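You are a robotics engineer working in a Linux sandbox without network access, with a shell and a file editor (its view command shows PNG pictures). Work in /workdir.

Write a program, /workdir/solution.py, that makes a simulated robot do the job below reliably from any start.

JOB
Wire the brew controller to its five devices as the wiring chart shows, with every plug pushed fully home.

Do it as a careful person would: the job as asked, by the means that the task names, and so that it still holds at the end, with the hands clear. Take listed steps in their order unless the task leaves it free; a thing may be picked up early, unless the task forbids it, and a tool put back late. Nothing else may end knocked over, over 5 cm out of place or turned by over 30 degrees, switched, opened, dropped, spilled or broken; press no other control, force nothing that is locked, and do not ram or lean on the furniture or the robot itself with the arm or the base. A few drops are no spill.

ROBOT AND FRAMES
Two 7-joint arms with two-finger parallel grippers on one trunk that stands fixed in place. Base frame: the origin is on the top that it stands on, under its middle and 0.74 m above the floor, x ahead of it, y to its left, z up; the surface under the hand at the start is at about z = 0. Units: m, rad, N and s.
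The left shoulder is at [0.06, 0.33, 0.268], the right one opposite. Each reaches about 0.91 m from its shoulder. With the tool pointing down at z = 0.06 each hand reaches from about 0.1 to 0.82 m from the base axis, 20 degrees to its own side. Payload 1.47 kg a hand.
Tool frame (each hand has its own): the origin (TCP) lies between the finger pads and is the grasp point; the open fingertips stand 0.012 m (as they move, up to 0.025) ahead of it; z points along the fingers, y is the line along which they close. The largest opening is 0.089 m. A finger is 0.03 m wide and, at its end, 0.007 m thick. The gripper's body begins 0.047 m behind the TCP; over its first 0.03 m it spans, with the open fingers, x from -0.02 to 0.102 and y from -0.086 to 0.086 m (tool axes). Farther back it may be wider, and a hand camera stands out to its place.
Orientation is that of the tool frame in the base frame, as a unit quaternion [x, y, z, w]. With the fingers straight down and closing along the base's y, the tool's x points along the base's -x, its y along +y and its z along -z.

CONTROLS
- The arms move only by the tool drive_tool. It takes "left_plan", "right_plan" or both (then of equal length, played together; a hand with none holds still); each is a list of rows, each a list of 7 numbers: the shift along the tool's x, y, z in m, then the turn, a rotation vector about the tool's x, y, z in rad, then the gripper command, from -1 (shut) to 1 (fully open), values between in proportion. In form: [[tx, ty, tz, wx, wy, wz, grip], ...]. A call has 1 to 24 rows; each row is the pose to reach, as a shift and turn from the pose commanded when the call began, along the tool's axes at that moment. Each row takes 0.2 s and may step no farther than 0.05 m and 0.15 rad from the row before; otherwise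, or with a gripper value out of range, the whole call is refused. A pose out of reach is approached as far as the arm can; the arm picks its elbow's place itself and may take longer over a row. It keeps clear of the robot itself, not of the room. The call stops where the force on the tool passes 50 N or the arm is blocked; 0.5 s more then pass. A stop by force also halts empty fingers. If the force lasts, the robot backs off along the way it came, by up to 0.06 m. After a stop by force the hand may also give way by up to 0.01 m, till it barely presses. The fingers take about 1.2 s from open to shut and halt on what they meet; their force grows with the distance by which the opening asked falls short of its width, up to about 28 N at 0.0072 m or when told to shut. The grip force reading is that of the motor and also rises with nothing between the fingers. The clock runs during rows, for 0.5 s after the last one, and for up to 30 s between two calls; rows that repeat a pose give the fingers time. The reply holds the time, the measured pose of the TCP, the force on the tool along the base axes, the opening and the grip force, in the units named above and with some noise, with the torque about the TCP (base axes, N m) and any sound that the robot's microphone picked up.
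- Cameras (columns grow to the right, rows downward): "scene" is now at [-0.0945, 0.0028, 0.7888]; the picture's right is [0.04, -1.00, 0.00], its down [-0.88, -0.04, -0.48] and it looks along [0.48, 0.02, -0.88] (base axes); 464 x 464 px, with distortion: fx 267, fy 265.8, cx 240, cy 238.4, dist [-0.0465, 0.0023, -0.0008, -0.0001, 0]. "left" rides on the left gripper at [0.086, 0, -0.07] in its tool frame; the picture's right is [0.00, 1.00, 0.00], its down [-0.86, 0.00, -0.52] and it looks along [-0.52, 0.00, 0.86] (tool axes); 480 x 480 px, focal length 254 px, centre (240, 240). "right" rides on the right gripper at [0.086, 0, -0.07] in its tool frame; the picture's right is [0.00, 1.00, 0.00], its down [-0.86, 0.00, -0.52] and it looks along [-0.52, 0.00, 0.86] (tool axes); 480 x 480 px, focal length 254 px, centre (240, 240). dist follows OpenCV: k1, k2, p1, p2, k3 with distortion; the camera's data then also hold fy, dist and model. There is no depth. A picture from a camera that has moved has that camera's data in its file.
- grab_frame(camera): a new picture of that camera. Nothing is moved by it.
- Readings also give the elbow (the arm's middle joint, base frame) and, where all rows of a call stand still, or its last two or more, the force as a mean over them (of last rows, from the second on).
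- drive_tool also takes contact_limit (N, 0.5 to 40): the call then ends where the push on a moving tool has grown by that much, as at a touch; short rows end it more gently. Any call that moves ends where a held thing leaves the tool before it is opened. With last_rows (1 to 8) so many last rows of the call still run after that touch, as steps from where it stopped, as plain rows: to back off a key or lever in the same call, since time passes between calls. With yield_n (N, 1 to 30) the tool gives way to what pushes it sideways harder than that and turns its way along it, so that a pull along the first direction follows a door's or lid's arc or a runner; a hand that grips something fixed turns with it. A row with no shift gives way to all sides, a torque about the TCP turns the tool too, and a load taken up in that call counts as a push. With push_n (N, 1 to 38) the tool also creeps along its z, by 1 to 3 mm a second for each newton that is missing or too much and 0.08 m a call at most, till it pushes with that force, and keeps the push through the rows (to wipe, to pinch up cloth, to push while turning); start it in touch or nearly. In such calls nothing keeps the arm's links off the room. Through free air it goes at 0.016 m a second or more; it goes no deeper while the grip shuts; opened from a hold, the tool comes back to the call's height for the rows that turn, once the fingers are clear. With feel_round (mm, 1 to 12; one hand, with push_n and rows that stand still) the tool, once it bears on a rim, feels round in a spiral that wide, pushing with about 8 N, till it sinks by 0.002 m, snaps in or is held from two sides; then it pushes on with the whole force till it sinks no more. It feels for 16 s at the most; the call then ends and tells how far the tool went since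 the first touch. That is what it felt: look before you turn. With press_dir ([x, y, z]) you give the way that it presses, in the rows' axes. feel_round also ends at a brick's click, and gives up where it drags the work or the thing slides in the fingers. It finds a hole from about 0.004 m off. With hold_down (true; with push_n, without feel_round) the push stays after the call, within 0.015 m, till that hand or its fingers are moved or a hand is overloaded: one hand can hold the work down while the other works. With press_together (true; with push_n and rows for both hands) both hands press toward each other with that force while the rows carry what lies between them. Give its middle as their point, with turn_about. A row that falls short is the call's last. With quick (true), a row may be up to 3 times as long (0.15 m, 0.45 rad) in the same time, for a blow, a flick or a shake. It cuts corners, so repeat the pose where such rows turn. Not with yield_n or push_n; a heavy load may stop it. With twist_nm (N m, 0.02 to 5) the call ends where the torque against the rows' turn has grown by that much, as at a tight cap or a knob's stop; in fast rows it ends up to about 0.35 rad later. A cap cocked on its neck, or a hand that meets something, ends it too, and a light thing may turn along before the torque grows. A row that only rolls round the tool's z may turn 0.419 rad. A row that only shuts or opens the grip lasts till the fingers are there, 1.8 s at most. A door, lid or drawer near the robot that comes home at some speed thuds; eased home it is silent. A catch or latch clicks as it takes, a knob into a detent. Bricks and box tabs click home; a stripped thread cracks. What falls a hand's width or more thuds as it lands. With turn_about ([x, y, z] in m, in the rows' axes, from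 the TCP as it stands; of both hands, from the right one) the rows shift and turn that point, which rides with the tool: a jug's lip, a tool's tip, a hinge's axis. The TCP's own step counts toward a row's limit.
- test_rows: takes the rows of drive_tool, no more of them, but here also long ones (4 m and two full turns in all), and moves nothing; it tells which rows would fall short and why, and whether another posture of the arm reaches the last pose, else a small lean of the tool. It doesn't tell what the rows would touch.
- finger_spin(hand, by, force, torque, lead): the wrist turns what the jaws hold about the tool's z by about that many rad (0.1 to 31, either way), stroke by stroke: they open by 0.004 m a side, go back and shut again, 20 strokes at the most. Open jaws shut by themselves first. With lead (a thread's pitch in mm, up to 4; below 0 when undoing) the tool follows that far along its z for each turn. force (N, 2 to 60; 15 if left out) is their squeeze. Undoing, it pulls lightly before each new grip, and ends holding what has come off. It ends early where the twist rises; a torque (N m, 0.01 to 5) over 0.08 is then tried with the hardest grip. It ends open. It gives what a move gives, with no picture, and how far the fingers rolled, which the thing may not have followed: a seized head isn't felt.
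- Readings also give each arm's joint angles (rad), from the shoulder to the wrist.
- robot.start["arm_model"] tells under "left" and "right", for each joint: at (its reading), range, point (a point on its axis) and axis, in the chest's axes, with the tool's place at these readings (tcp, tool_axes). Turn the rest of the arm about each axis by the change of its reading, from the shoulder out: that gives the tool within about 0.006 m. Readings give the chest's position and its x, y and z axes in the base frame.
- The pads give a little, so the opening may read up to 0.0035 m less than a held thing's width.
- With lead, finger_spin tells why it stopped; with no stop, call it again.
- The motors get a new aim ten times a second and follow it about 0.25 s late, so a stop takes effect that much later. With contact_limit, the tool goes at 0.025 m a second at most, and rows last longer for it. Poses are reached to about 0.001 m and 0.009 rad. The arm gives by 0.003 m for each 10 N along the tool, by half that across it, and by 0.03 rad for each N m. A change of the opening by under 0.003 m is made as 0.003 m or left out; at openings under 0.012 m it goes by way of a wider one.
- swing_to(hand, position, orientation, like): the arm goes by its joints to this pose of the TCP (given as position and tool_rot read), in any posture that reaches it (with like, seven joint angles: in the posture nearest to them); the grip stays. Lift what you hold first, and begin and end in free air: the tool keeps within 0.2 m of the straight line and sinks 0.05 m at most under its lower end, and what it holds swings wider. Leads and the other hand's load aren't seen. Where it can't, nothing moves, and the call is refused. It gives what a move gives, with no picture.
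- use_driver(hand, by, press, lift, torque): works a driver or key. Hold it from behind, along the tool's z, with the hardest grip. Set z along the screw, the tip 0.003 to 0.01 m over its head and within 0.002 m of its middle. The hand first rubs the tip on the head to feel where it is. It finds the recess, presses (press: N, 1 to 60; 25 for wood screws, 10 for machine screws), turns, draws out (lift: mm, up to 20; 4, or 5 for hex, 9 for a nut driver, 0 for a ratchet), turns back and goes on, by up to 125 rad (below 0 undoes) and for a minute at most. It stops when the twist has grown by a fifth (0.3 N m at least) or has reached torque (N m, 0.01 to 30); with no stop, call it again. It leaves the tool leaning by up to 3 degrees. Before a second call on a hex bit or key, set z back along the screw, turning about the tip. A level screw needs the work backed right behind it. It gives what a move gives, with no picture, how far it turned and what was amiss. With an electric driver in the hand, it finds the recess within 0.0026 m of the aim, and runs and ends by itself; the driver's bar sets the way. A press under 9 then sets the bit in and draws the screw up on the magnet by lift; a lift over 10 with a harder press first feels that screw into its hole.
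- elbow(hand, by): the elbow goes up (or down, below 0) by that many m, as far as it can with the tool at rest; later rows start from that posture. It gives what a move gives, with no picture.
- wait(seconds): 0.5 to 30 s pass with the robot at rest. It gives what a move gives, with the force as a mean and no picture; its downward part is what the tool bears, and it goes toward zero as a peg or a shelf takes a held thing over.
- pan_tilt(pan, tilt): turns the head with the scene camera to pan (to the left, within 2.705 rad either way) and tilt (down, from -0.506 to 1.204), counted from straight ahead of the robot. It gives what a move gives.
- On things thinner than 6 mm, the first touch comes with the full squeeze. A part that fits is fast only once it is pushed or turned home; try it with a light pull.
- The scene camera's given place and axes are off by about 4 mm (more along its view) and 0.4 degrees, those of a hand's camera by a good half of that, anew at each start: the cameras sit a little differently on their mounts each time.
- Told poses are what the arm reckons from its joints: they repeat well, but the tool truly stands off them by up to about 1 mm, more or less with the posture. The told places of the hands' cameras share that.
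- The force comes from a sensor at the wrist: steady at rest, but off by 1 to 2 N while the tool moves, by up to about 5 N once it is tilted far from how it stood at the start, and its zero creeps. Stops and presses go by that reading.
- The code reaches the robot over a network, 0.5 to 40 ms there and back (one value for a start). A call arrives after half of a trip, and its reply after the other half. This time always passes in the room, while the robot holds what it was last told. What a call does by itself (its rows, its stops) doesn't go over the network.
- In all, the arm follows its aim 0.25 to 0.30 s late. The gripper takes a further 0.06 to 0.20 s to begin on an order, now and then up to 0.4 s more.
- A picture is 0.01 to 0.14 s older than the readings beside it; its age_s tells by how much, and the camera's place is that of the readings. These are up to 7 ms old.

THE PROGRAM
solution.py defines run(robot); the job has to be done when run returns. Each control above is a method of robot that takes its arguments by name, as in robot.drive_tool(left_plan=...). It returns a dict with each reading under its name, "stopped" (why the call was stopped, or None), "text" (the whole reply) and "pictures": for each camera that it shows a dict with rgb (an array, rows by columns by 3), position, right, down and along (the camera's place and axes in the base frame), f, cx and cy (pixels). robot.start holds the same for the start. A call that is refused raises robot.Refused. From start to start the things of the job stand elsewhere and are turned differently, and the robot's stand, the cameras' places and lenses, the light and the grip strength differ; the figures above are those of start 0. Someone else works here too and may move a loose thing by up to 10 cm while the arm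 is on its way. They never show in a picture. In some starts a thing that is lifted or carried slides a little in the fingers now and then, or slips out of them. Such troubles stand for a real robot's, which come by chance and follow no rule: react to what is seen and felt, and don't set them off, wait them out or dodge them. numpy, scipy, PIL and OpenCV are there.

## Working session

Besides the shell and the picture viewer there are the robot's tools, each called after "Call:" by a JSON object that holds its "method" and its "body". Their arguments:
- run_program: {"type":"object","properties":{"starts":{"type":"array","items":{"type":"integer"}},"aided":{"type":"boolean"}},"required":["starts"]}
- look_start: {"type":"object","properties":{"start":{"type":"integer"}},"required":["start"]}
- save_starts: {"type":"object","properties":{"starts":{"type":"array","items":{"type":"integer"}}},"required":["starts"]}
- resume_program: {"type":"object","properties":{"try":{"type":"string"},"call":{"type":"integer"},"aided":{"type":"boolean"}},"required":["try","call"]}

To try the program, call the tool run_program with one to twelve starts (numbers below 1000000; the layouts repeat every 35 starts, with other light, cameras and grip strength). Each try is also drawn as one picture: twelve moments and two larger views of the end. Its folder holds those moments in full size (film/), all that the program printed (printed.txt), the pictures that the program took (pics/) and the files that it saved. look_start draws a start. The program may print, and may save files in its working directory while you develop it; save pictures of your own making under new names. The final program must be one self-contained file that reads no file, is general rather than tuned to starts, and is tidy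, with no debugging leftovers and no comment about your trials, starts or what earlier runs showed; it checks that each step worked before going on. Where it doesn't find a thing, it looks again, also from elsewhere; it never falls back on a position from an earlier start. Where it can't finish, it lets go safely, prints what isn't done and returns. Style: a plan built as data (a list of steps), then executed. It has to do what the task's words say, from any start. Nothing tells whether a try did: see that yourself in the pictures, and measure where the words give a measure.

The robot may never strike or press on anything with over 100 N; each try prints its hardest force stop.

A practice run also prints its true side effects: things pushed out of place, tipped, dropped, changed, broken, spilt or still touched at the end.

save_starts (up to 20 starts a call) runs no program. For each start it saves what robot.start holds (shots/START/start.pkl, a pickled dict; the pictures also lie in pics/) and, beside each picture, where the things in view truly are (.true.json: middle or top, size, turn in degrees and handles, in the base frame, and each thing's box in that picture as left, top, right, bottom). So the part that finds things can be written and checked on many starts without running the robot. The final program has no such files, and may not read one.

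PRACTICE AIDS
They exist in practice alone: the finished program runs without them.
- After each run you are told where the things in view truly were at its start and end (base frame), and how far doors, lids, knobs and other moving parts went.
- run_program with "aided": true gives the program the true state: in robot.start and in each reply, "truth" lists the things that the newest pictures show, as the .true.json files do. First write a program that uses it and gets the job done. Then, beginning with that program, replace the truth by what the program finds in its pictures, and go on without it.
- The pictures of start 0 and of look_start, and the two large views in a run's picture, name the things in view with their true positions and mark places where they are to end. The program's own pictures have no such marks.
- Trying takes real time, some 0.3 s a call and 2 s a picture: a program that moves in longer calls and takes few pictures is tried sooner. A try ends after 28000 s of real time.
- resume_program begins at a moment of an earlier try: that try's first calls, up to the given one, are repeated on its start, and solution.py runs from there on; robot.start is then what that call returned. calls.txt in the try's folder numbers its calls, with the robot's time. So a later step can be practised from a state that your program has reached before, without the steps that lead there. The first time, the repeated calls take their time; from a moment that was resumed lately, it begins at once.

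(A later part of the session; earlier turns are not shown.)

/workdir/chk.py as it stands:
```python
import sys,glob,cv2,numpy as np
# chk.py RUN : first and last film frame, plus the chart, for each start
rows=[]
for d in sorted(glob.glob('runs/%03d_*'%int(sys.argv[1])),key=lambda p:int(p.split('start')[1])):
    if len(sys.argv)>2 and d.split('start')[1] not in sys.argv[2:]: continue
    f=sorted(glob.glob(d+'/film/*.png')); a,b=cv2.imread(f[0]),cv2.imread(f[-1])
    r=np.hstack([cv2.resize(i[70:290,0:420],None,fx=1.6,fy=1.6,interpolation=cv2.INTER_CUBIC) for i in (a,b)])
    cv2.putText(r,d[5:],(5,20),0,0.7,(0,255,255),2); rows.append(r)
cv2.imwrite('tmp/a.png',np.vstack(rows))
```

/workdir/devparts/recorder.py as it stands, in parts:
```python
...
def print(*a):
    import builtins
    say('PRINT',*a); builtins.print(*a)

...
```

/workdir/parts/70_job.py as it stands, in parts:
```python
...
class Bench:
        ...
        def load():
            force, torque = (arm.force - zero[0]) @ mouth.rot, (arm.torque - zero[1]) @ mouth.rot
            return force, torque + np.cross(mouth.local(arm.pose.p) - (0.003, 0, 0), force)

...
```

Call:
{"method": "run_program", "body": {"starts": [26,27,28,29,30,31,32,33,34], "aided": false}}

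```text
start 26: the program ran to its end; ended at 976 s after 588 calls; force stops 0; side effects: none; picture: runs/031_start26/film.png
truly, at the start (base frame, m): red lead middle [0.297, 0.321, 0.003]; red plug middle [0.43, 0.326, 0.007], turned -103.0 degrees; red plug middle [0.415, 0.26, 0.007], turned -103.0 degrees; black lead middle [0.293, 0.208, 0.003]; black plug middle [0.426, 0.201, 0.007], turned -108.0 degrees; black plug middle [0.404, 0.136, 0.007], turned -108.0 degrees; blue lead middle [0.351, 0.083, 0.003]; blue plug middle [0.483, 0.133, 0.007], turned -97.0 degrees; blue plug middle [0.475, 0.066, 0.007], turned -97.0 degrees; white lead middle [0.331, -0.073, 0.003]; white plug middle [0.457, -0.03, 0.007], turned -86.0 degrees; white plug middle [0.461, -0.098, 0.007], turned -86.0 degrees; yellow lead middle [0.262, -0.264, 0.003]; yellow plug middle [0.348, -0.16, 0.007], turned -55.0 degrees; yellow plug middle [0.388, -0.216, 0.007], turned -55.0 degrees; airlock bell middle [0.355, 0.435, 0.019], turned -90.0 degrees
truly, at the end (base frame, m): red lead middle [0.376, 0.18, 0.019]; red plug middle [0.501, 0.228, 0.042], turned -90.0 degrees; red plug middle [0.502, 0.124, 0.042], turned -90.0 degrees; black lead middle [0.39, 0.213, 0.022]; black plug middle [0.502, 0.34, 0.042], turned -90.0 degrees; black plug middle [0.501, 0.087, 0.042], turned -91.0 degrees; blue lead middle [0.391, -0.118, 0.024]; blue plug middle [0.504, 0.013, 0.042], turned -90.0 degrees; blue plug middle [0.504, -0.252, 0.042], turned -90.0 degrees; white lead middle [0.376, -0.064, 0.017]; white plug middle [0.501, -0.024, 0.041], turned -90.0 degrees; white plug middle [0.501, -0.102, 0.042], turned -90.0 degrees; yellow lead middle [0.391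, -0.085, 0.023]; yellow plug middle [0.504, 0.05, 0.042], turned -90.0 degrees; yellow plug middle [0.504, -0.182, 0.042], turned -90.0 degrees; airlock bell middle [0.355, 0.435, 0.019], turned -90.0 degrees
All ten plugs are home.

start 27: the program ran to its end; ended at 1165 s after 660 calls; force stops 0; side effects: none; picture: runs/031_start27/film.png
truly, at the start (base frame, m): red lead middle [0.313, 0.265, 0.003]; red plug middle [0.444, 0.285, 0.007], turned -96.0 degrees; red plug middle [0.437, 0.218, 0.007], turned -96.0 degrees; black lead middle [0.321, 0.078, 0.003]; black plug middle [0.44, 0.137, 0.007], turned -78.0 degrees; black plug middle [0.454, 0.071, 0.007], turned -78.0 degrees; blue lead middle [0.345, -0.038, 0.003]; blue plug middle [0.469, -0.042, 0.007], turned -92.0 degrees; blue plug middle [0.466, -0.11, 0.007], turned -92.0 degrees; white lead middle [0.298, -0.201, 0.007]; white plug middle [0.38, -0.099, 0.007], turned -56.0 degrees; white plug middle [0.418, -0.155, 0.007], turned -56.0 degrees; yellow lead middle [0.207, -0.163, 0.003]; yellow plug middle [0.337, -0.198, 0.007], turned -120.0 degrees; yellow plug middle [0.303, -0.257, 0.007], turned -120.0 degrees; airlock bell middle [0.355, 0.385, 0.019], turned -90.0 degrees
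truly, at the end (base frame, m): red lead middle [0.376, 0.13, 0.02]; red plug middle [0.501, 0.178, 0.042], turned -90.0 degrees; red plug middle [0.502, 0.074, 0.042], turned -90.0 degrees; black lead middle [0.389, 0.163, 0.024]; black plug middle [0.501, 0.29, 0.043], turned -90.0 degrees; black plug middle [0.501, 0.037, 0.041], turned -90.0 degrees; blue lead middle [0.394, -0.159, 0.022]; blue plug middle [0.504, -0.037, 0.042], turned -90.0 degrees; blue plug middle [0.504, -0.302, 0.042], turned -90.0 degrees; white lead middle [0.379, -0.129, 0.018]; white plug middle [0.501, -0.074, 0.042], turned -90.0 degrees; white plug middle [0.501, -0.152, 0.042], turned -90.0 degrees; yellow lead middle [0.387, -0.12, 0.022]; yellow plug middle [0.504, 0.0, 0.042], turned -90.0 degrees; yellow plug middle [0.504, -0.232, 0.042], turned -90.0 degrees; airlock bell middle [0.355, 0.385, 0.019], turned -90.0 degrees
All ten plugs are home.

start 28: the program ran to its end; ended at 1539 s after 875 calls; force stops 0; side effects: none; picture: runs/031_start28/film.png
truly, at the start (base frame, m): red lead middle [0.246, 0.343, 0.003]; red plug middle [0.375, 0.312, 0.007], turned -118.0 degrees; red plug middle [0.343, 0.252, 0.007], turned -118.0 degrees; black lead middle [0.331, 0.212, 0.003]; black plug middle [0.467, 0.214, 0.007], turned -110.0 degrees; black plug middle [0.444, 0.151, 0.007], turned -110.0 degrees; blue lead middle [0.349, 0.03, 0.003]; blue plug middle [0.48, 0.066, 0.007], turned -89.0 degrees; blue plug middle [0.48, -0.002, 0.007], turned -89.0 degrees; white lead middle [0.24, -0.001, 0.004]; white plug middle [0.365, 0.047, 0.007], turned -82.0 degrees; white plug middle [0.371, -0.021, 0.007], turned -84.0 degrees; yellow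 lead middle [0.296, -0.177, 0.003]; yellow plug middle [0.396, -0.086, 0.007], turned -63.0 degrees; yellow plug middle [0.427, -0.147, 0.007], turned -63.0 degrees; airlock bell middle [0.355, 0.435, 0.019], turned -90.0 degrees
truly, at the end (base frame, m): red lead middle [0.376, 0.172, 0.02]; red plug middle [0.502, 0.228, 0.042], turned -90.0 degrees; red plug middle [0.501, 0.124, 0.041], turned -90.0 degrees; black lead middle [0.391, 0.208, 0.02]; black plug middle [0.501, 0.34, 0.042], turned -90.0 degrees; black plug middle [0.502, 0.087, 0.042], turned -90.0 degrees; blue lead middle [0.397, -0.107, 0.02]; blue plug middle [0.504, 0.013, 0.042], turned -90.0 degrees; blue plug middle [0.504, -0.252, 0.042], turned -90.0 degrees; white lead middle [0.39, -0.066, 0.02]; white plug middle [0.501, -0.101, 0.042], turned -91.0 degrees; white plug middle [0.501, -0.024, 0.042], turned -89.0 degrees; yellow lead middle [0.387, -0.072, 0.022]; yellow plug middle [0.504, 0.05, 0.042], turned -89.0 degrees; yellow plug middle [0.503, -0.182, 0.042], turned -90.0 degrees; airlock bell middle [0.355, 0.435, 0.019], turned -90.0 degrees
The blue plug for pH needs another try: the plug doesn't go home.
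The black plug for controller POWER needs another try: the plug is not where it was seen.
The white plug for controller FAN needs another try: the fingers can't get down round the lead.
All ten plugs are home.

start 29: the program ran to its end; ended at 1230 s after 712 calls; force stops 0; side effects: none; picture: runs/031_start29/film.png
truly, at the start (base frame, m): red lead middle [0.351, 0.347, 0.003]; red plug middle [0.478, 0.327, 0.007], turned -111.0 degrees; red plug middle [0.454, 0.264, 0.007], turned -111.0 degrees; black lead middle [0.317, 0.213, 0.003]; black plug middle [0.446, 0.18, 0.007], turned -119.0 degrees; black plug middle [0.412, 0.121, 0.007], turned -119.0 degrees; blue lead middle [0.301, 0.054, 0.003]; blue plug middle [0.433, 0.026, 0.007], turned -117.0 degrees; blue plug middle [0.403, -0.035, 0.007], turned -117.0 degrees; white lead middle [0.353, -0.151, 0.003]; white plug middle [0.482, -0.12, 0.007], turned -90.0 degrees; white plug middle [0.48, -0.188, 0.007], turned -91.0 degrees; yellow lead middle [0.324, -0.241, 0.003]; yellow plug middle [0.461, -0.24, 0.007], turned -106.0 degrees; yellow plug middle [0.44, -0.305, 0.007], turned -106.0 degrees; wiring chart middle [0.727, -0.001, 0.133], turned -89.0 degrees
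truly, at the end (base frame, m): red lead middle [0.378, 0.126, 0.02]; red plug middle [0.502, 0.178, 0.042], turned -90.0 degrees; red plug middle [0.501, 0.074, 0.042], turned -90.0 degrees; black lead middle [0.391, 0.159, 0.019]; black plug middle [0.502, 0.29, 0.042], turned -90.0 degrees; black plug middle [0.501, 0.037, 0.042], turned -91.0 degrees; blue lead middle [0.396, -0.156, 0.019]; blue plug middle [0.504, -0.037, 0.042], turned -90.0 degrees; blue plug middle [0.504, -0.302, 0.042], turned -90.0 degrees; white lead middle [0.376, -0.105, 0.017]; white plug middle [0.501, -0.074, 0.042], turned -90.0 degrees; white plug middle [0.501, -0.152, 0.042], turned -90.0 degrees; yellow lead middle [0.388, -0.124, 0.023]; yellow plug middle [0.504, 0.0, 0.042], turned -89.0 degrees; yellow plug middle [0.503, -0.232, 0.041], turned -90.0 degrees; airlock bell middle [0.445, 0.385, 0.019], turned -90.0 degrees
All ten plugs are home.

start 30: the program ran to its end; ended at 1202 s after 697 calls; force stops 0; side effects: none; picture: runs/031_start30/film.png
truly, at the start (base frame, m): red lead middle [0.341, 0.315, 0.003]; red plug middle [0.47, 0.282, 0.007], turned -119.0 degrees; red plug middle [0.437, 0.223, 0.007], turned -119.0 degrees; black lead middle [0.315, 0.054, 0.003]; black plug middle [0.417, 0.138, 0.007], turned -65.0 degrees; black plug middle [0.446, 0.077, 0.007], turned -65.0 degrees; blue lead middle [0.359, -0.179, 0.003]; blue plug middle [0.465, -0.088, 0.007], turned -65.0 degrees; blue plug middle [0.486, -0.153, 0.007], turned -59.0 degrees; white lead middle [0.287, -0.199, 0.004]; white plug middle [0.383, -0.11, 0.007], turned -63.0 degrees; white plug middle [0.398, -0.14, 0.007], turned -48.0 degrees; yellow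 lead middle [0.304, -0.348, 0.003]; yellow plug middle [0.409, -0.263, 0.007], turned -66.0 degrees; yellow plug middle [0.437, -0.326, 0.007], turned -66.0 degrees; airlock bell middle [0.355, 0.385, 0.019], turned -90.0 degrees
truly, at the end (base frame, m): red lead middle [0.376, 0.13, 0.02]; red plug middle [0.501, 0.178, 0.042], turned -90.0 degrees; red plug middle [0.502, 0.074, 0.042], turned -90.0 degrees; black lead middle [0.39, 0.162, 0.022]; black plug middle [0.502, 0.29, 0.042], turned -90.0 degrees; black plug middle [0.502, 0.037, 0.042], turned -90.0 degrees; blue lead middle [0.394, -0.165, 0.027]; blue plug middle [0.504, -0.037, 0.042], turned -90.0 degrees; blue plug middle [0.504, -0.302, 0.042], turned 85.0 degrees; white lead middle [0.377, -0.122, 0.017]; white plug middle [0.501, -0.074, 0.042], turned -90.0 degrees; white plug middle [0.501, -0.152, 0.042], turned -88.0 degrees; yellow lead middle [0.387, -0.12, 0.022]; yellow plug middle [0.504, 0.0, 0.042], turned -90.0 degrees; yellow plug middle [0.504, -0.232, 0.042], turned -90.0 degrees; airlock bell middle [0.355, 0.385, 0.019], turned -90.0 degrees
All ten plugs are home.

start 31: the program ran to its end; ended at 1196 s after 699 calls; force stops 0; side effects: none; picture: runs/031_start31/film.png
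truly, at the start (base frame, m): red lead middle [0.33, 0.177, 0.003]; red plug middle [0.449, 0.237, 0.007], turned -78.0 degrees; red plug middle [0.463, 0.17, 0.007], turned -78.0 degrees; black lead middle [0.237, 0.083, 0.004]; black plug middle [0.37, 0.082, 0.007], turned -105.0 degrees; black plug middle [0.352, 0.017, 0.007], turned -105.0 degrees; blue lead middle [0.326, 0.006, 0.003]; blue plug middle [0.461, 0.003, 0.007], turned -106.0 degrees; blue plug middle [0.443, -0.063, 0.007], turned -106.0 degrees; white lead middle [0.288, -0.133, 0.003]; white plug middle [0.42, -0.138, 0.007], turned -107.0 degrees; white plug middle [0.4, -0.203, 0.007], turned -107.0 degrees; yellow lead middle [0.356, -0.361, 0.003]; yellow plug middle [0.483, -0.318, 0.007], turned -86.0 degrees; yellow plug middle [0.488, -0.386, 0.007], turned -86.0 degrees; airlock bell middle [0.355, 0.335, 0.019], turned -90.0 degrees
truly, at the end (base frame, m): red lead middle [0.376, 0.081, 0.019]; red plug middle [0.502, 0.128, 0.042], turned -90.0 degrees; red plug middle [0.501, 0.024, 0.041], turned -90.0 degrees; black lead middle [0.39, 0.113, 0.022]; black plug middle [0.502, 0.24, 0.042], turned -90.0 degrees; black plug middle [0.501, -0.013, 0.042], turned -91.0 degrees; blue lead middle [0.392, -0.218, 0.021]; blue plug middle [0.504, -0.087, 0.042], turned -89.0 degrees; blue plug middle [0.504, -0.352, 0.042], turned -90.0 degrees; white lead middle [0.377, -0.158, 0.016]; white plug middle [0.501, -0.124, 0.042], turned -90.0 degrees; white plug middle [0.501, -0.202, 0.041], turned -90.0 degrees; yellow lead middle [0.423, -0.162, 0.032]; yellow plug middle [0.504, -0.05, 0.042], turned -90.0 degrees; yellow plug middle [0.504, -0.281, 0.042], turned -91.0 degrees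; stick thermometer middle [0.455, 0.55, 0.067], turned -90.0 degrees
The black plug for controller POWER needs another try: the plug doesn't go home.
All ten plugs are home.

start 32: the program ran to its end; ended at 1077 s after 635 calls; force stops 0; side effects: none; picture: runs/031_start32/film.png
truly, at the start (base frame, m): red lead middle [0.327, 0.196, 0.003]; red plug middle [0.409, 0.301, 0.007], turned -53.0 degrees; red plug middle [0.45, 0.247, 0.007], turned -52.0 degrees; black lead middle [0.283, 0.077, 0.003]; black plug middle [0.402, 0.105, 0.007], turned -89.0 degrees; black plug middle [0.42, 0.063, 0.007], turned -89.0 degrees; blue lead middle [0.312, 0.002, 0.003]; blue plug middle [0.444, 0.034, 0.007], turned -93.0 degrees; blue plug middle [0.442, -0.034, 0.007], turned -93.0 degrees; white lead middle [0.19, -0.107, 0.003]; white plug middle [0.315, -0.062, 0.007], turned -85.0 degrees; white plug middle [0.32, -0.13, 0.007], turned -85.0 degrees; yellow lead middle [0.232, -0.291, 0.003]; yellow plug middle [0.335, -0.205, 0.007], turned -65.0 degrees; yellow plug middle [0.364, -0.266, 0.007], turned -65.0 degrees; airlock bell middle [0.395, 0.385, 0.019], turned -90.0 degrees
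truly, at the end (base frame, m): red lead middle [0.351, 0.105, 0.024]; red plug middle [0.452, 0.178, 0.042], turned -89.0 degrees; red plug middle [0.452, 0.074, 0.042], turned -90.0 degrees; black lead middle [0.339, 0.168, 0.023]; black plug middle [0.451, 0.29, 0.042], turned -88.0 degrees; black plug middle [0.451, 0.038, 0.042], turned -92.0 degrees; blue lead middle [0.342, -0.16, 0.025]; blue plug middle [0.454, -0.037, 0.042], turned -90.0 degrees; blue plug middle [0.454, -0.302, 0.042], turned -91.0 degrees; white lead middle [0.326, -0.118, 0.017]; white plug middle [0.451, -0.074, 0.042], turned -90.0 degrees; white plug middle [0.451, -0.152, 0.042], turned -90.0 degrees; yellow lead middle [0.339, -0.128, 0.023]; yellow plug middle [0.454, 0.0, 0.042], turned -90.0 degrees; yellow plug middle [0.454, -0.232, 0.042], turned -90.0 degrees; airlock bell middle [0.395, 0.385, 0.019], turned -90.0 degrees
All ten plugs are home.

start 33: the program ran to its end; ended at 1161 s after 688 calls; force stops 0; side effects: none; picture: runs/031_start33/film.png
truly, at the start (base frame, m): red lead middle [0.315, 0.253, 0.003]; red plug middle [0.447, 0.269, 0.007], turned -98.0 degrees; red plug middle [0.438, 0.202, 0.007], turned -98.0 degrees; black lead middle [0.356, 0.121, 0.003]; black plug middle [0.486, 0.147, 0.007], turned -94.0 degrees; black plug middle [0.482, 0.079, 0.007], turned -94.0 degrees; blue lead middle [0.334, -0.024, 0.003]; blue plug middle [0.46, 0.023, 0.007], turned -84.0 degrees; blue plug middle [0.467, -0.044, 0.007], turned -84.0 degrees; white lead middle [0.277, -0.133, 0.003]; white plug middle [0.405, -0.1, 0.007], turned -90.0 degrees; white plug middle [0.405, -0.168, 0.007], turned -90.0 degrees; yellow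 lead middle [0.301, -0.234, 0.003]; yellow plug middle [0.433, -0.203, 0.007], turned -91.0 degrees; yellow plug middle [0.431, -0.271, 0.007], turned -91.0 degrees; airlock bell middle [0.355, 0.385, 0.019], turned -90.0 degrees
truly, at the end (base frame, m): red lead middle [0.376, 0.13, 0.02]; red plug middle [0.502, 0.178, 0.042], turned -90.0 degrees; red plug middle [0.502, 0.074, 0.042], turned -90.0 degrees; black lead middle [0.39, 0.163, 0.023]; black plug middle [0.502, 0.29, 0.042], turned -90.0 degrees; black plug middle [0.502, 0.037, 0.042], turned -90.0 degrees; blue lead middle [0.393, -0.16, 0.022]; blue plug middle [0.504, -0.037, 0.042], turned -90.0 degrees; blue plug middle [0.504, -0.302, 0.042], turned -91.0 degrees; white lead middle [0.38, -0.086, 0.019]; white plug middle [0.501, -0.073, 0.042], turned -91.0 degrees; white plug middle [0.501, -0.151, 0.042], turned -91.0 degrees; yellow lead middle [0.39, -0.132, 0.022]; yellow plug middle [0.504, 0.0, 0.042], turned -90.0 degrees; yellow plug middle [0.504, -0.232, 0.042], turned -90.0 degrees; airlock bell middle [0.355, 0.385, 0.019], turned -90.0 degrees
The yellow plug for controller TEMP needs another try: it found no way there; nothing moved.
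All ten plugs are home.

start 34: the program ran to its end; ended at 1417 s after 834 calls; force stops 0; side effects: none; picture: runs/031_start34/film.png
truly, at the start (base frame, m): red lead middle [0.194, 0.188, 0.003]; red plug middle [0.313, 0.249, 0.007], turned -75.0 degrees; red plug middle [0.326, 0.183, 0.007], turned -78.0 degrees; black lead middle [0.303, 0.278, 0.003]; black plug middle [0.431, 0.24, 0.007], turned -122.0 degrees; black plug middle [0.395, 0.182, 0.007], turned -120.0 degrees; blue lead middle [0.294, 0.088, 0.003]; blue plug middle [0.424, 0.125, 0.007], turned -88.0 degrees; blue plug middle [0.425, 0.057, 0.007], turned -89.0 degrees; white lead middle [0.197, 0.011, 0.003]; white plug middle [0.326, 0.016, 0.007], turned -99.0 degrees; white plug middle [0.322, -0.029, 0.007], turned -98.0 degrees; yellow lead middle [0.273, -0.296, 0.003]; yellow plug middle [0.358, -0.19, 0.007], turned -53.0 degrees; yellow plug middle [0.398, -0.245, 0.007], turned -53.0 degrees; wiring chart middle [0.681, 0.05, 0.133], turned -90.0 degrees
truly, at the end (base frame, m): red lead middle [0.326, 0.172, 0.019]; red plug middle [0.451, 0.228, 0.042], turned -90.0 degrees; red plug middle [0.452, 0.124, 0.042], turned -90.0 degrees; black lead middle [0.34, 0.213, 0.021]; black plug middle [0.452, 0.34, 0.042], turned -89.0 degrees; black plug middle [0.452, 0.087, 0.042], turned -90.0 degrees; blue lead middle [0.379, -0.123, 0.033]; blue plug middle [0.454, 0.013, 0.042], turned -89.0 degrees; blue plug middle [0.454, -0.252, 0.042], turned -90.0 degrees; white lead middle [0.327, -0.067, 0.015]; white plug middle [0.451, -0.024, 0.042], turned -90.0 degrees; white plug middle [0.451, -0.102, 0.041], turned -90.0 degrees; yellow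 lead middle [0.356, -0.103, 0.028]; yellow plug middle [0.454, 0.05, 0.042], turned -89.0 degrees; yellow plug middle [0.454, -0.182, 0.042], turned -90.0 degrees; airlock bell middle [0.395, 0.435, 0.019], turned -90.0 degrees
The blue plug for pH needs another try: something holds the lead back.
The blue plug for pH needs another try: the fingers can't get down round the lead.
The blue plug for pH needs another try: the fingers can't get down round the lead.
The blue plug for pH needs another try: the fingers can't get down round the lead.
All ten plugs are home.
```

```bash
cd /workdir && python chk.py 31 26 27 28 29 30 && cp tmp/a.png tmp/a1.png && python chk.py 31 31 32 33 34 && cp tmp/a.png tmp/a2.png; ls runs/031_start30 runs/031_start30/film; ls runs/031_start30/pics | tail -8
```

```text
runs/031_start30:
calls.txt
film
film.png
pics
printed.txt
solution.py

runs/031_start30/film:
00_0s.png
01_36s.png
02_73s.png
03_119s.png
04_172s.png
05_256s.png
06_415s.png
07_572s.png
08_753s.png
09_891s.png
10_1042s.png
11_1202s.png
702_right.json
702_right.png
741_right.json
741_right.png
749_right.json
749_right.png
753_left.json
753_left.png
```

View /workdir/tmp/a1.png

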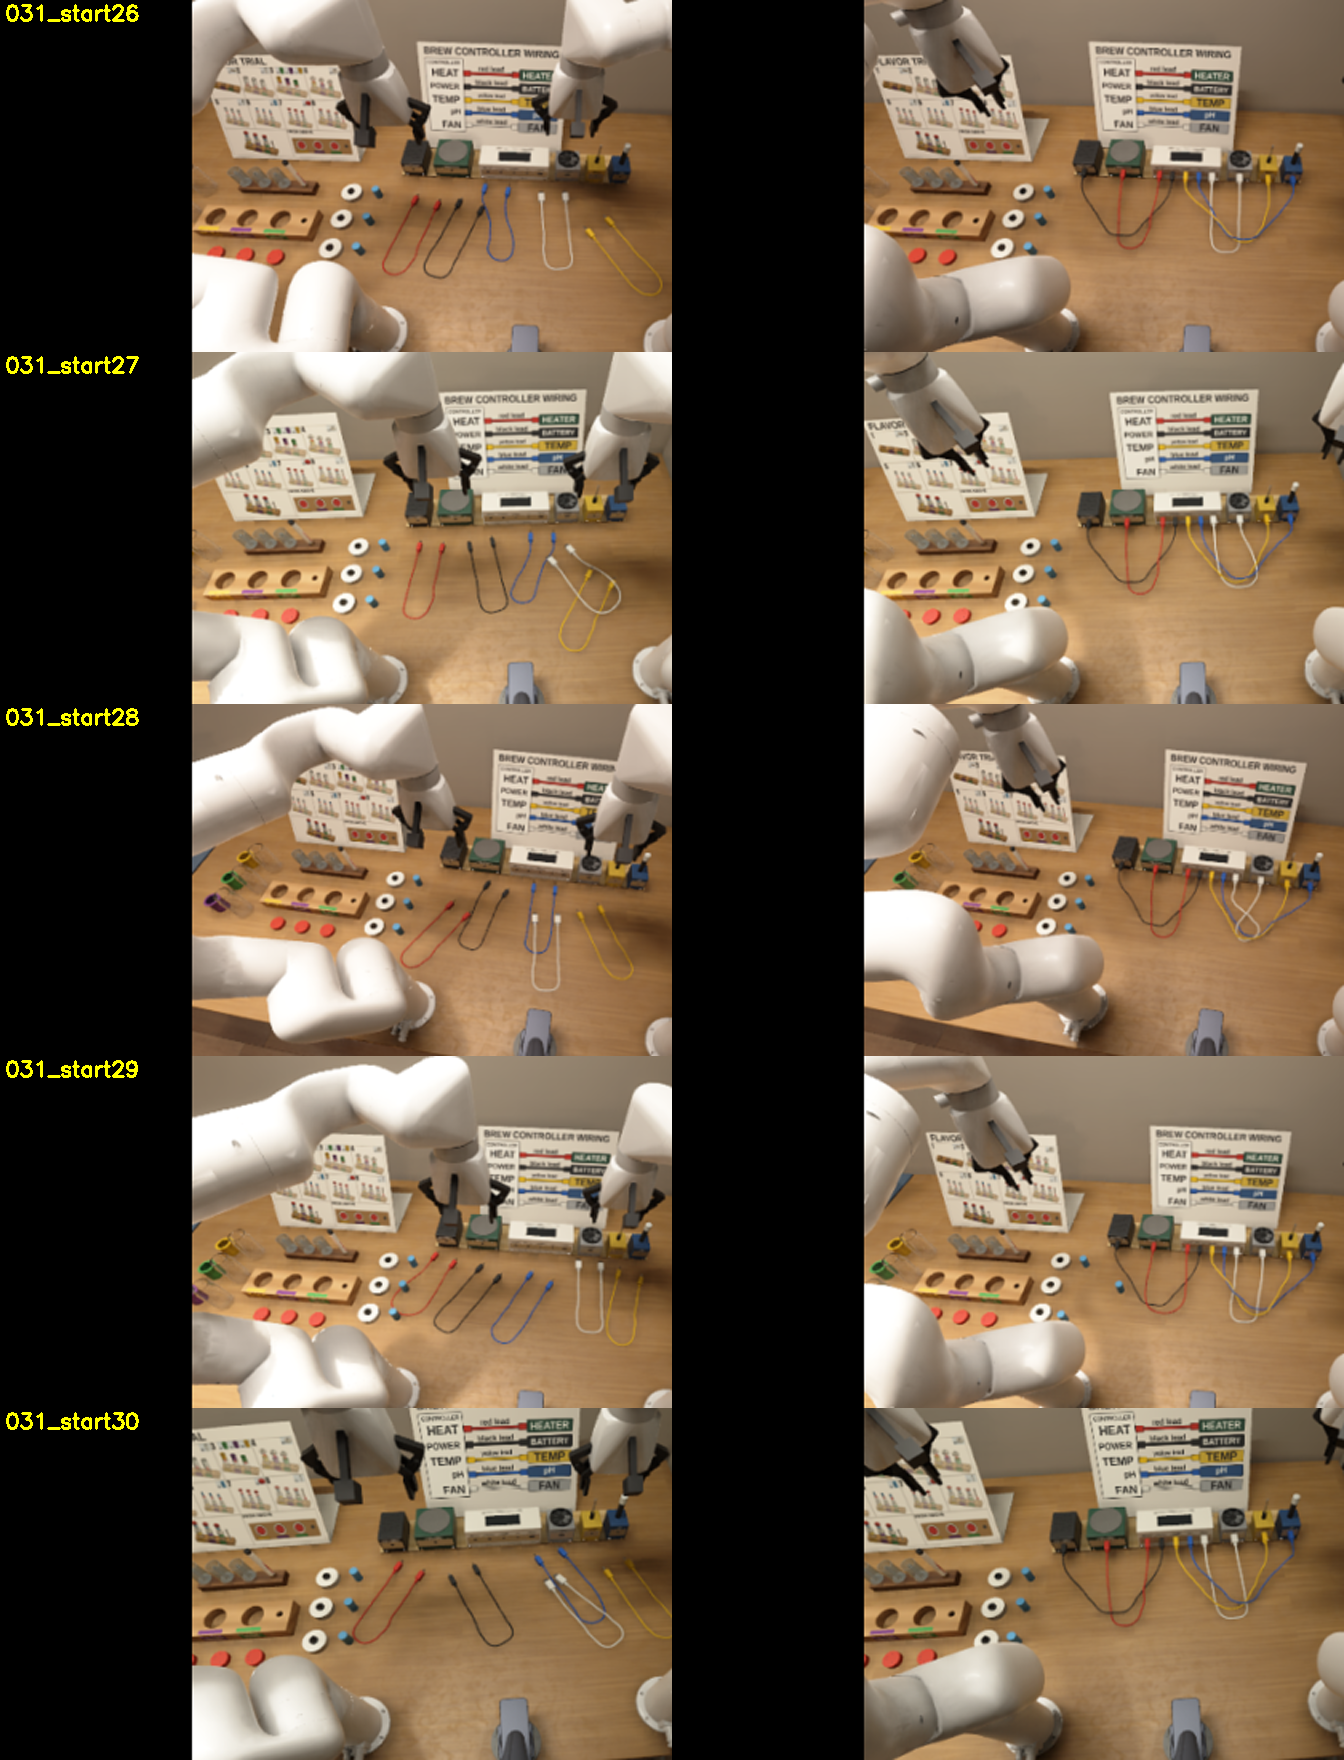

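View /workdir/tmp/a2.png

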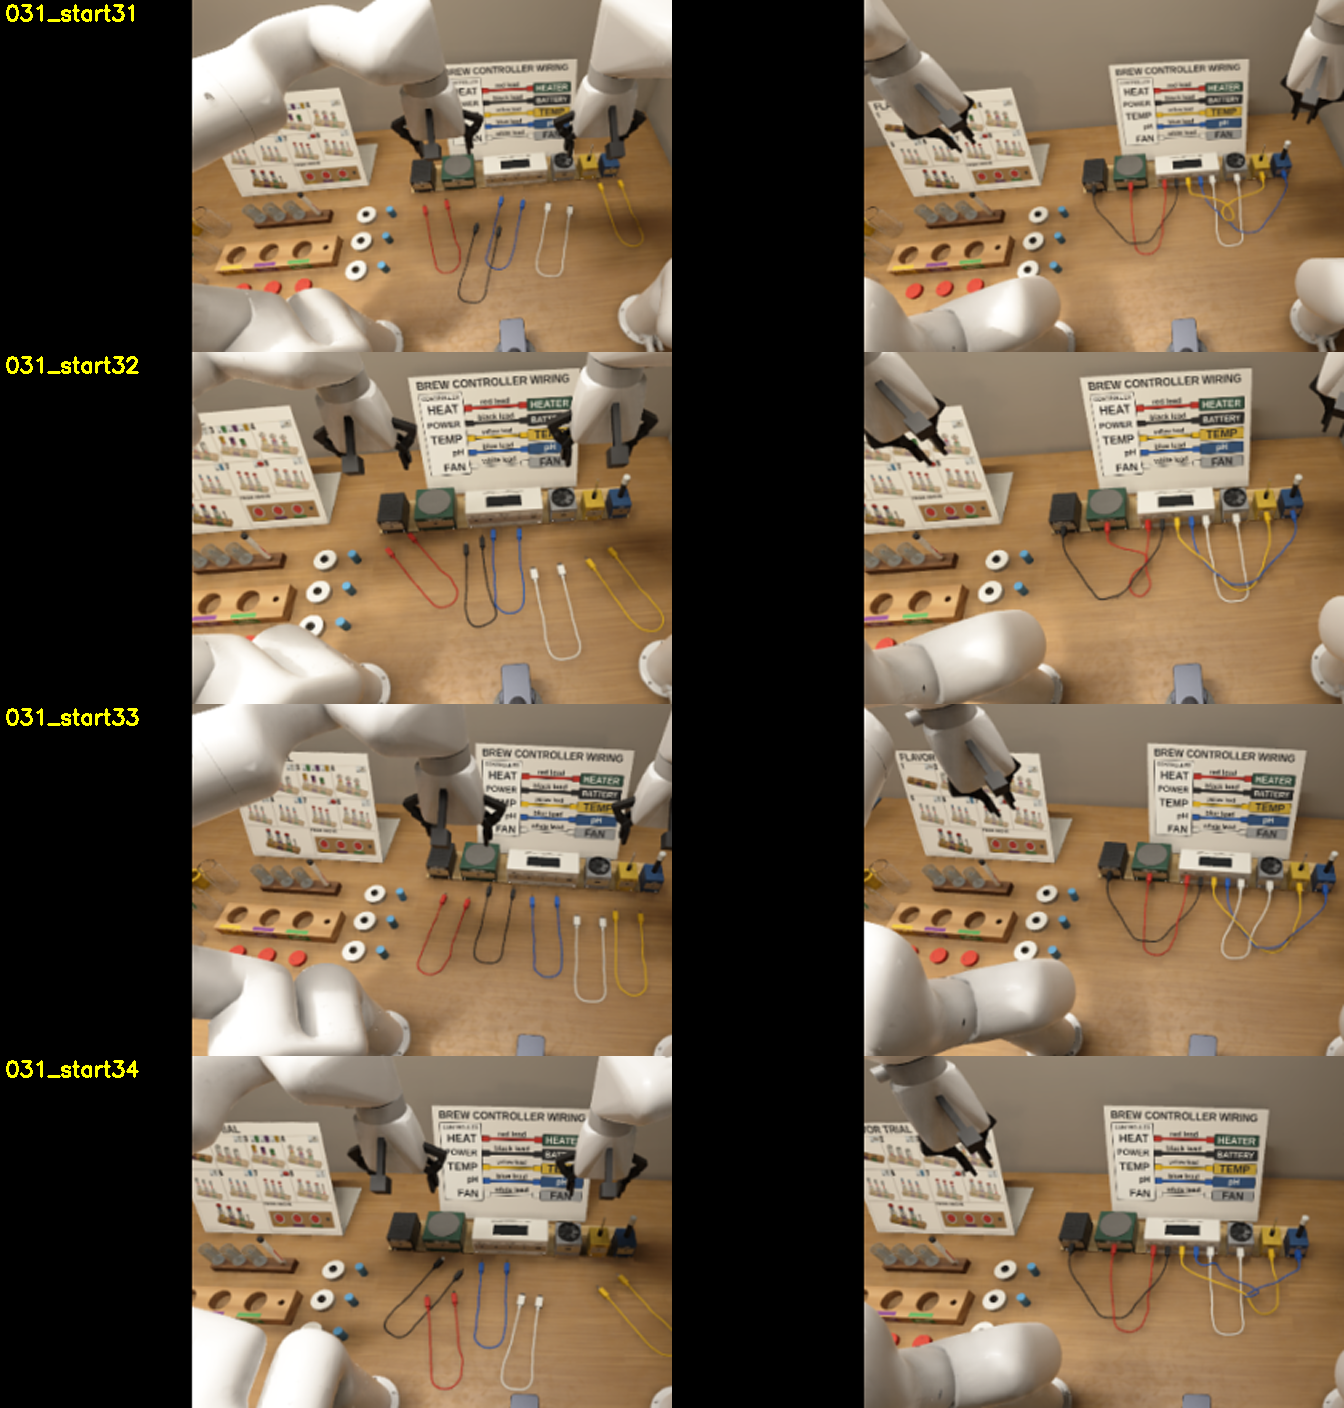

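```bash
cd /workdir && ls runs/031_start29/film; ls runs/031_start29/pics | grep png | tr '\n' ' '; cat runs/031_start29/printed.txt; head -30 runs/031_start29/calls.txt | cut -c1-160
```

```text
00_0s.png
01_40s.png
02_76s.png
03_143s.png
04_204s.png
05_285s.png
06_394s.png
07_552s.png
08_726s.png
09_898s.png
10_1053s.png
11_1230s.png
000_left.png 000_right.png 000_scene.png 007_left.png 012_left.png 017_left.png 023_right.png 028_right.png 033_right.png 045_right.png 055_right.png 060_left.png 064_left.png 068_right.png 077_right.png 118_right.png 127_right.png 132_left.png 135_left.png 138_left.png 143_left.png 182_left.png 185_left.png 194_right.png 197_right.png 207_right.png 211_right.png 250_right.png 259_right.png 263_left.png 268_left.png 278_right.png 289_right.png 327_right.png 335_right.png 339_left.png 343_left.png 346_left.png 351_right.png 392_right.png 401_right.png 405_left.png 408_left.png 411_left.png 416_left.png 453_left.png 456_left.png 465_right.png 473_right.png 477_left.png 483_left.png 517_left.png 520_left.png 528_right.png 537_left.png 541_left.png 546_left.png 561_left.png 564_left.png 572_right.png 580_left.png 584_left.png 589_left.png 622_left.png 625_left.png 633_right.png 636_right.png 645_right.png 649_right.png 691_right.png 699_right.png 703_left.png 707_right.png 716_right.png 724_right.png 762_right.png 765_right.png 769_left.png All ten plugs are home.
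1 3.2 s swing_to
2 4.7 s swing_to
3 6.0 s swing_to
4 7.9 s swing_to
5 8.7 s drive_tool
6 8.7 s grab_frame
7 11.9 s drive_tool
8 13.9 s swing_to
9 15.5 s drive_tool
10 15.5 s grab_frame
11 18.8 s drive_tool
12 20.8 s swing_to
13 21.6 s drive_tool
14 21.6 s grab_frame
15 24.8 s drive_tool
16 26.9 s swing_to
17 28.9 s swing_to
18 29.7 s drive_tool
19 29.7 s grab_frame
20 33.0 s drive_tool
21 34.9 s swing_to
22 36.5 s drive_tool
23 36.5 s grab_frame
24 39.8 s drive_tool
25 41.7 s swing_to
26 42.4 s drive_tool
27 42.5 s grab_frame
28 46.0 s drive_tool
29 48.1 s swing_to
30 50.1 s swing_to
```

View /workdir/runs/031_start29/film.png

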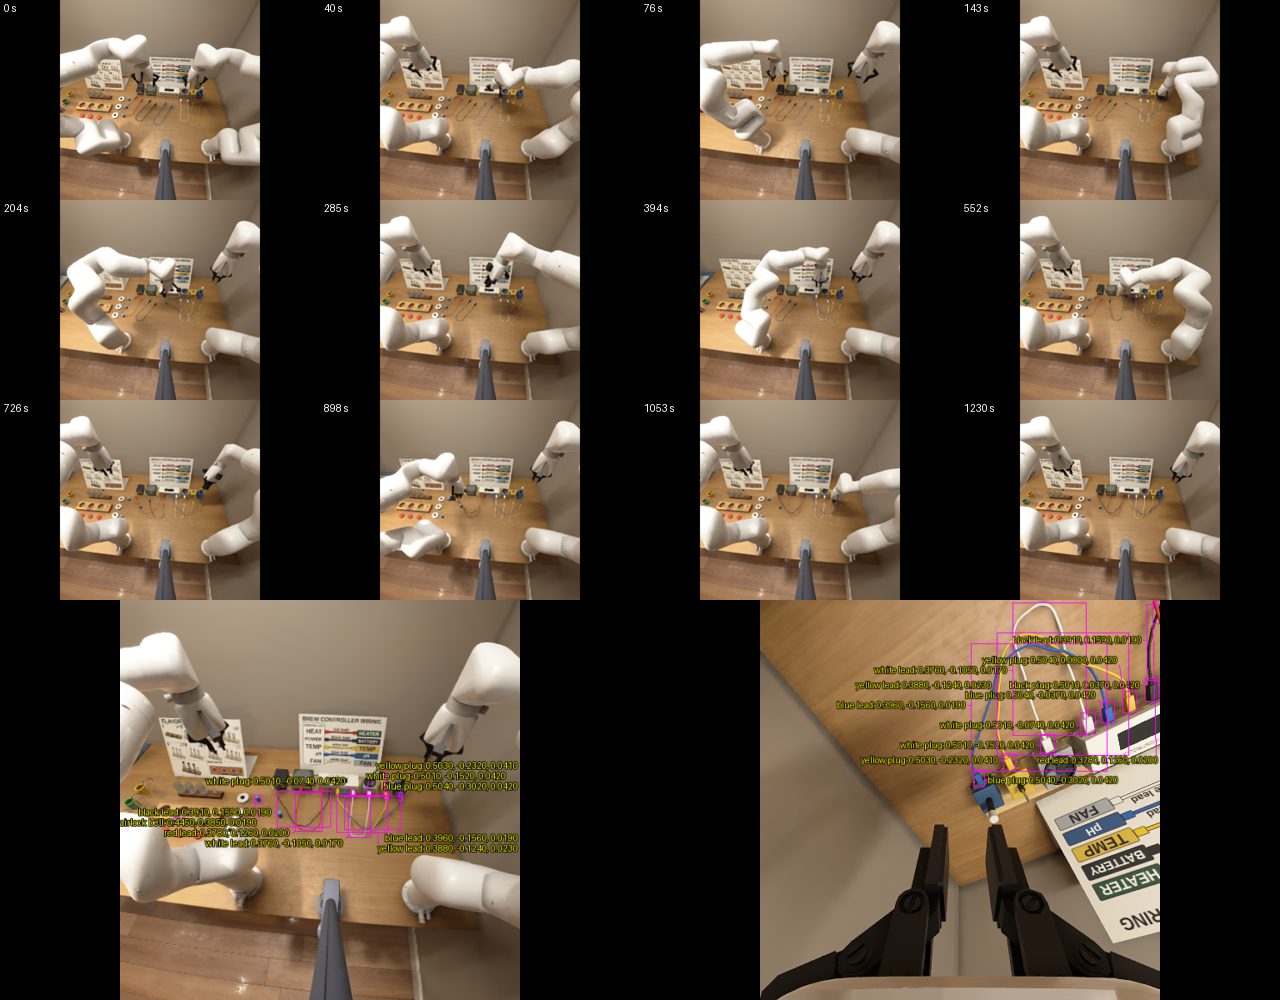

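```bash
cd /workdir && python - <<'E'
import glob,cv2,numpy as np
f=sorted(glob.glob('runs/031_start29/film/*.png')); t=[]
for p in f:
    i=cv2.imread(p); c=cv2.resize(i[165:275,200:320],None,fx=3,fy=3,interpolation=cv2.INTER_CUBIC)
    cv2.putText(c,p.split('/')[-1],(5,20),0,0.7,(0,255,255),2); t.append(c)
cv2.imwrite('tmp/a.png',np.vstack([np.hstack(t[k:k+4]) for k in (0,4,8)]))
f=sorted(glob.glob('runs/031_start29/pics/*_left.png')); t=[]
import json
for p in f:
    j=json.load(open(p[:-4]+'.json'))
    pos=j.get('position') or j.get('camera',{}).get('position')
    if pos and pos[1]>0.17:
        c=cv2.imread(p)[:300]; cv2.putText(c,p.split('/')[-1],(5,20),0,0.7,(0,255,255),2); t.append(c)
print(len(t))
while len(t)%4: t.append(0*t[0])
cv2.imwrite('tmp/b.png',cv2.resize(np.vstack([np.hstack(t[k:k+4]) for k in range(0,len(t),4)]),None,fx=0.8,fy=0.8))
E
```

```text
23
```

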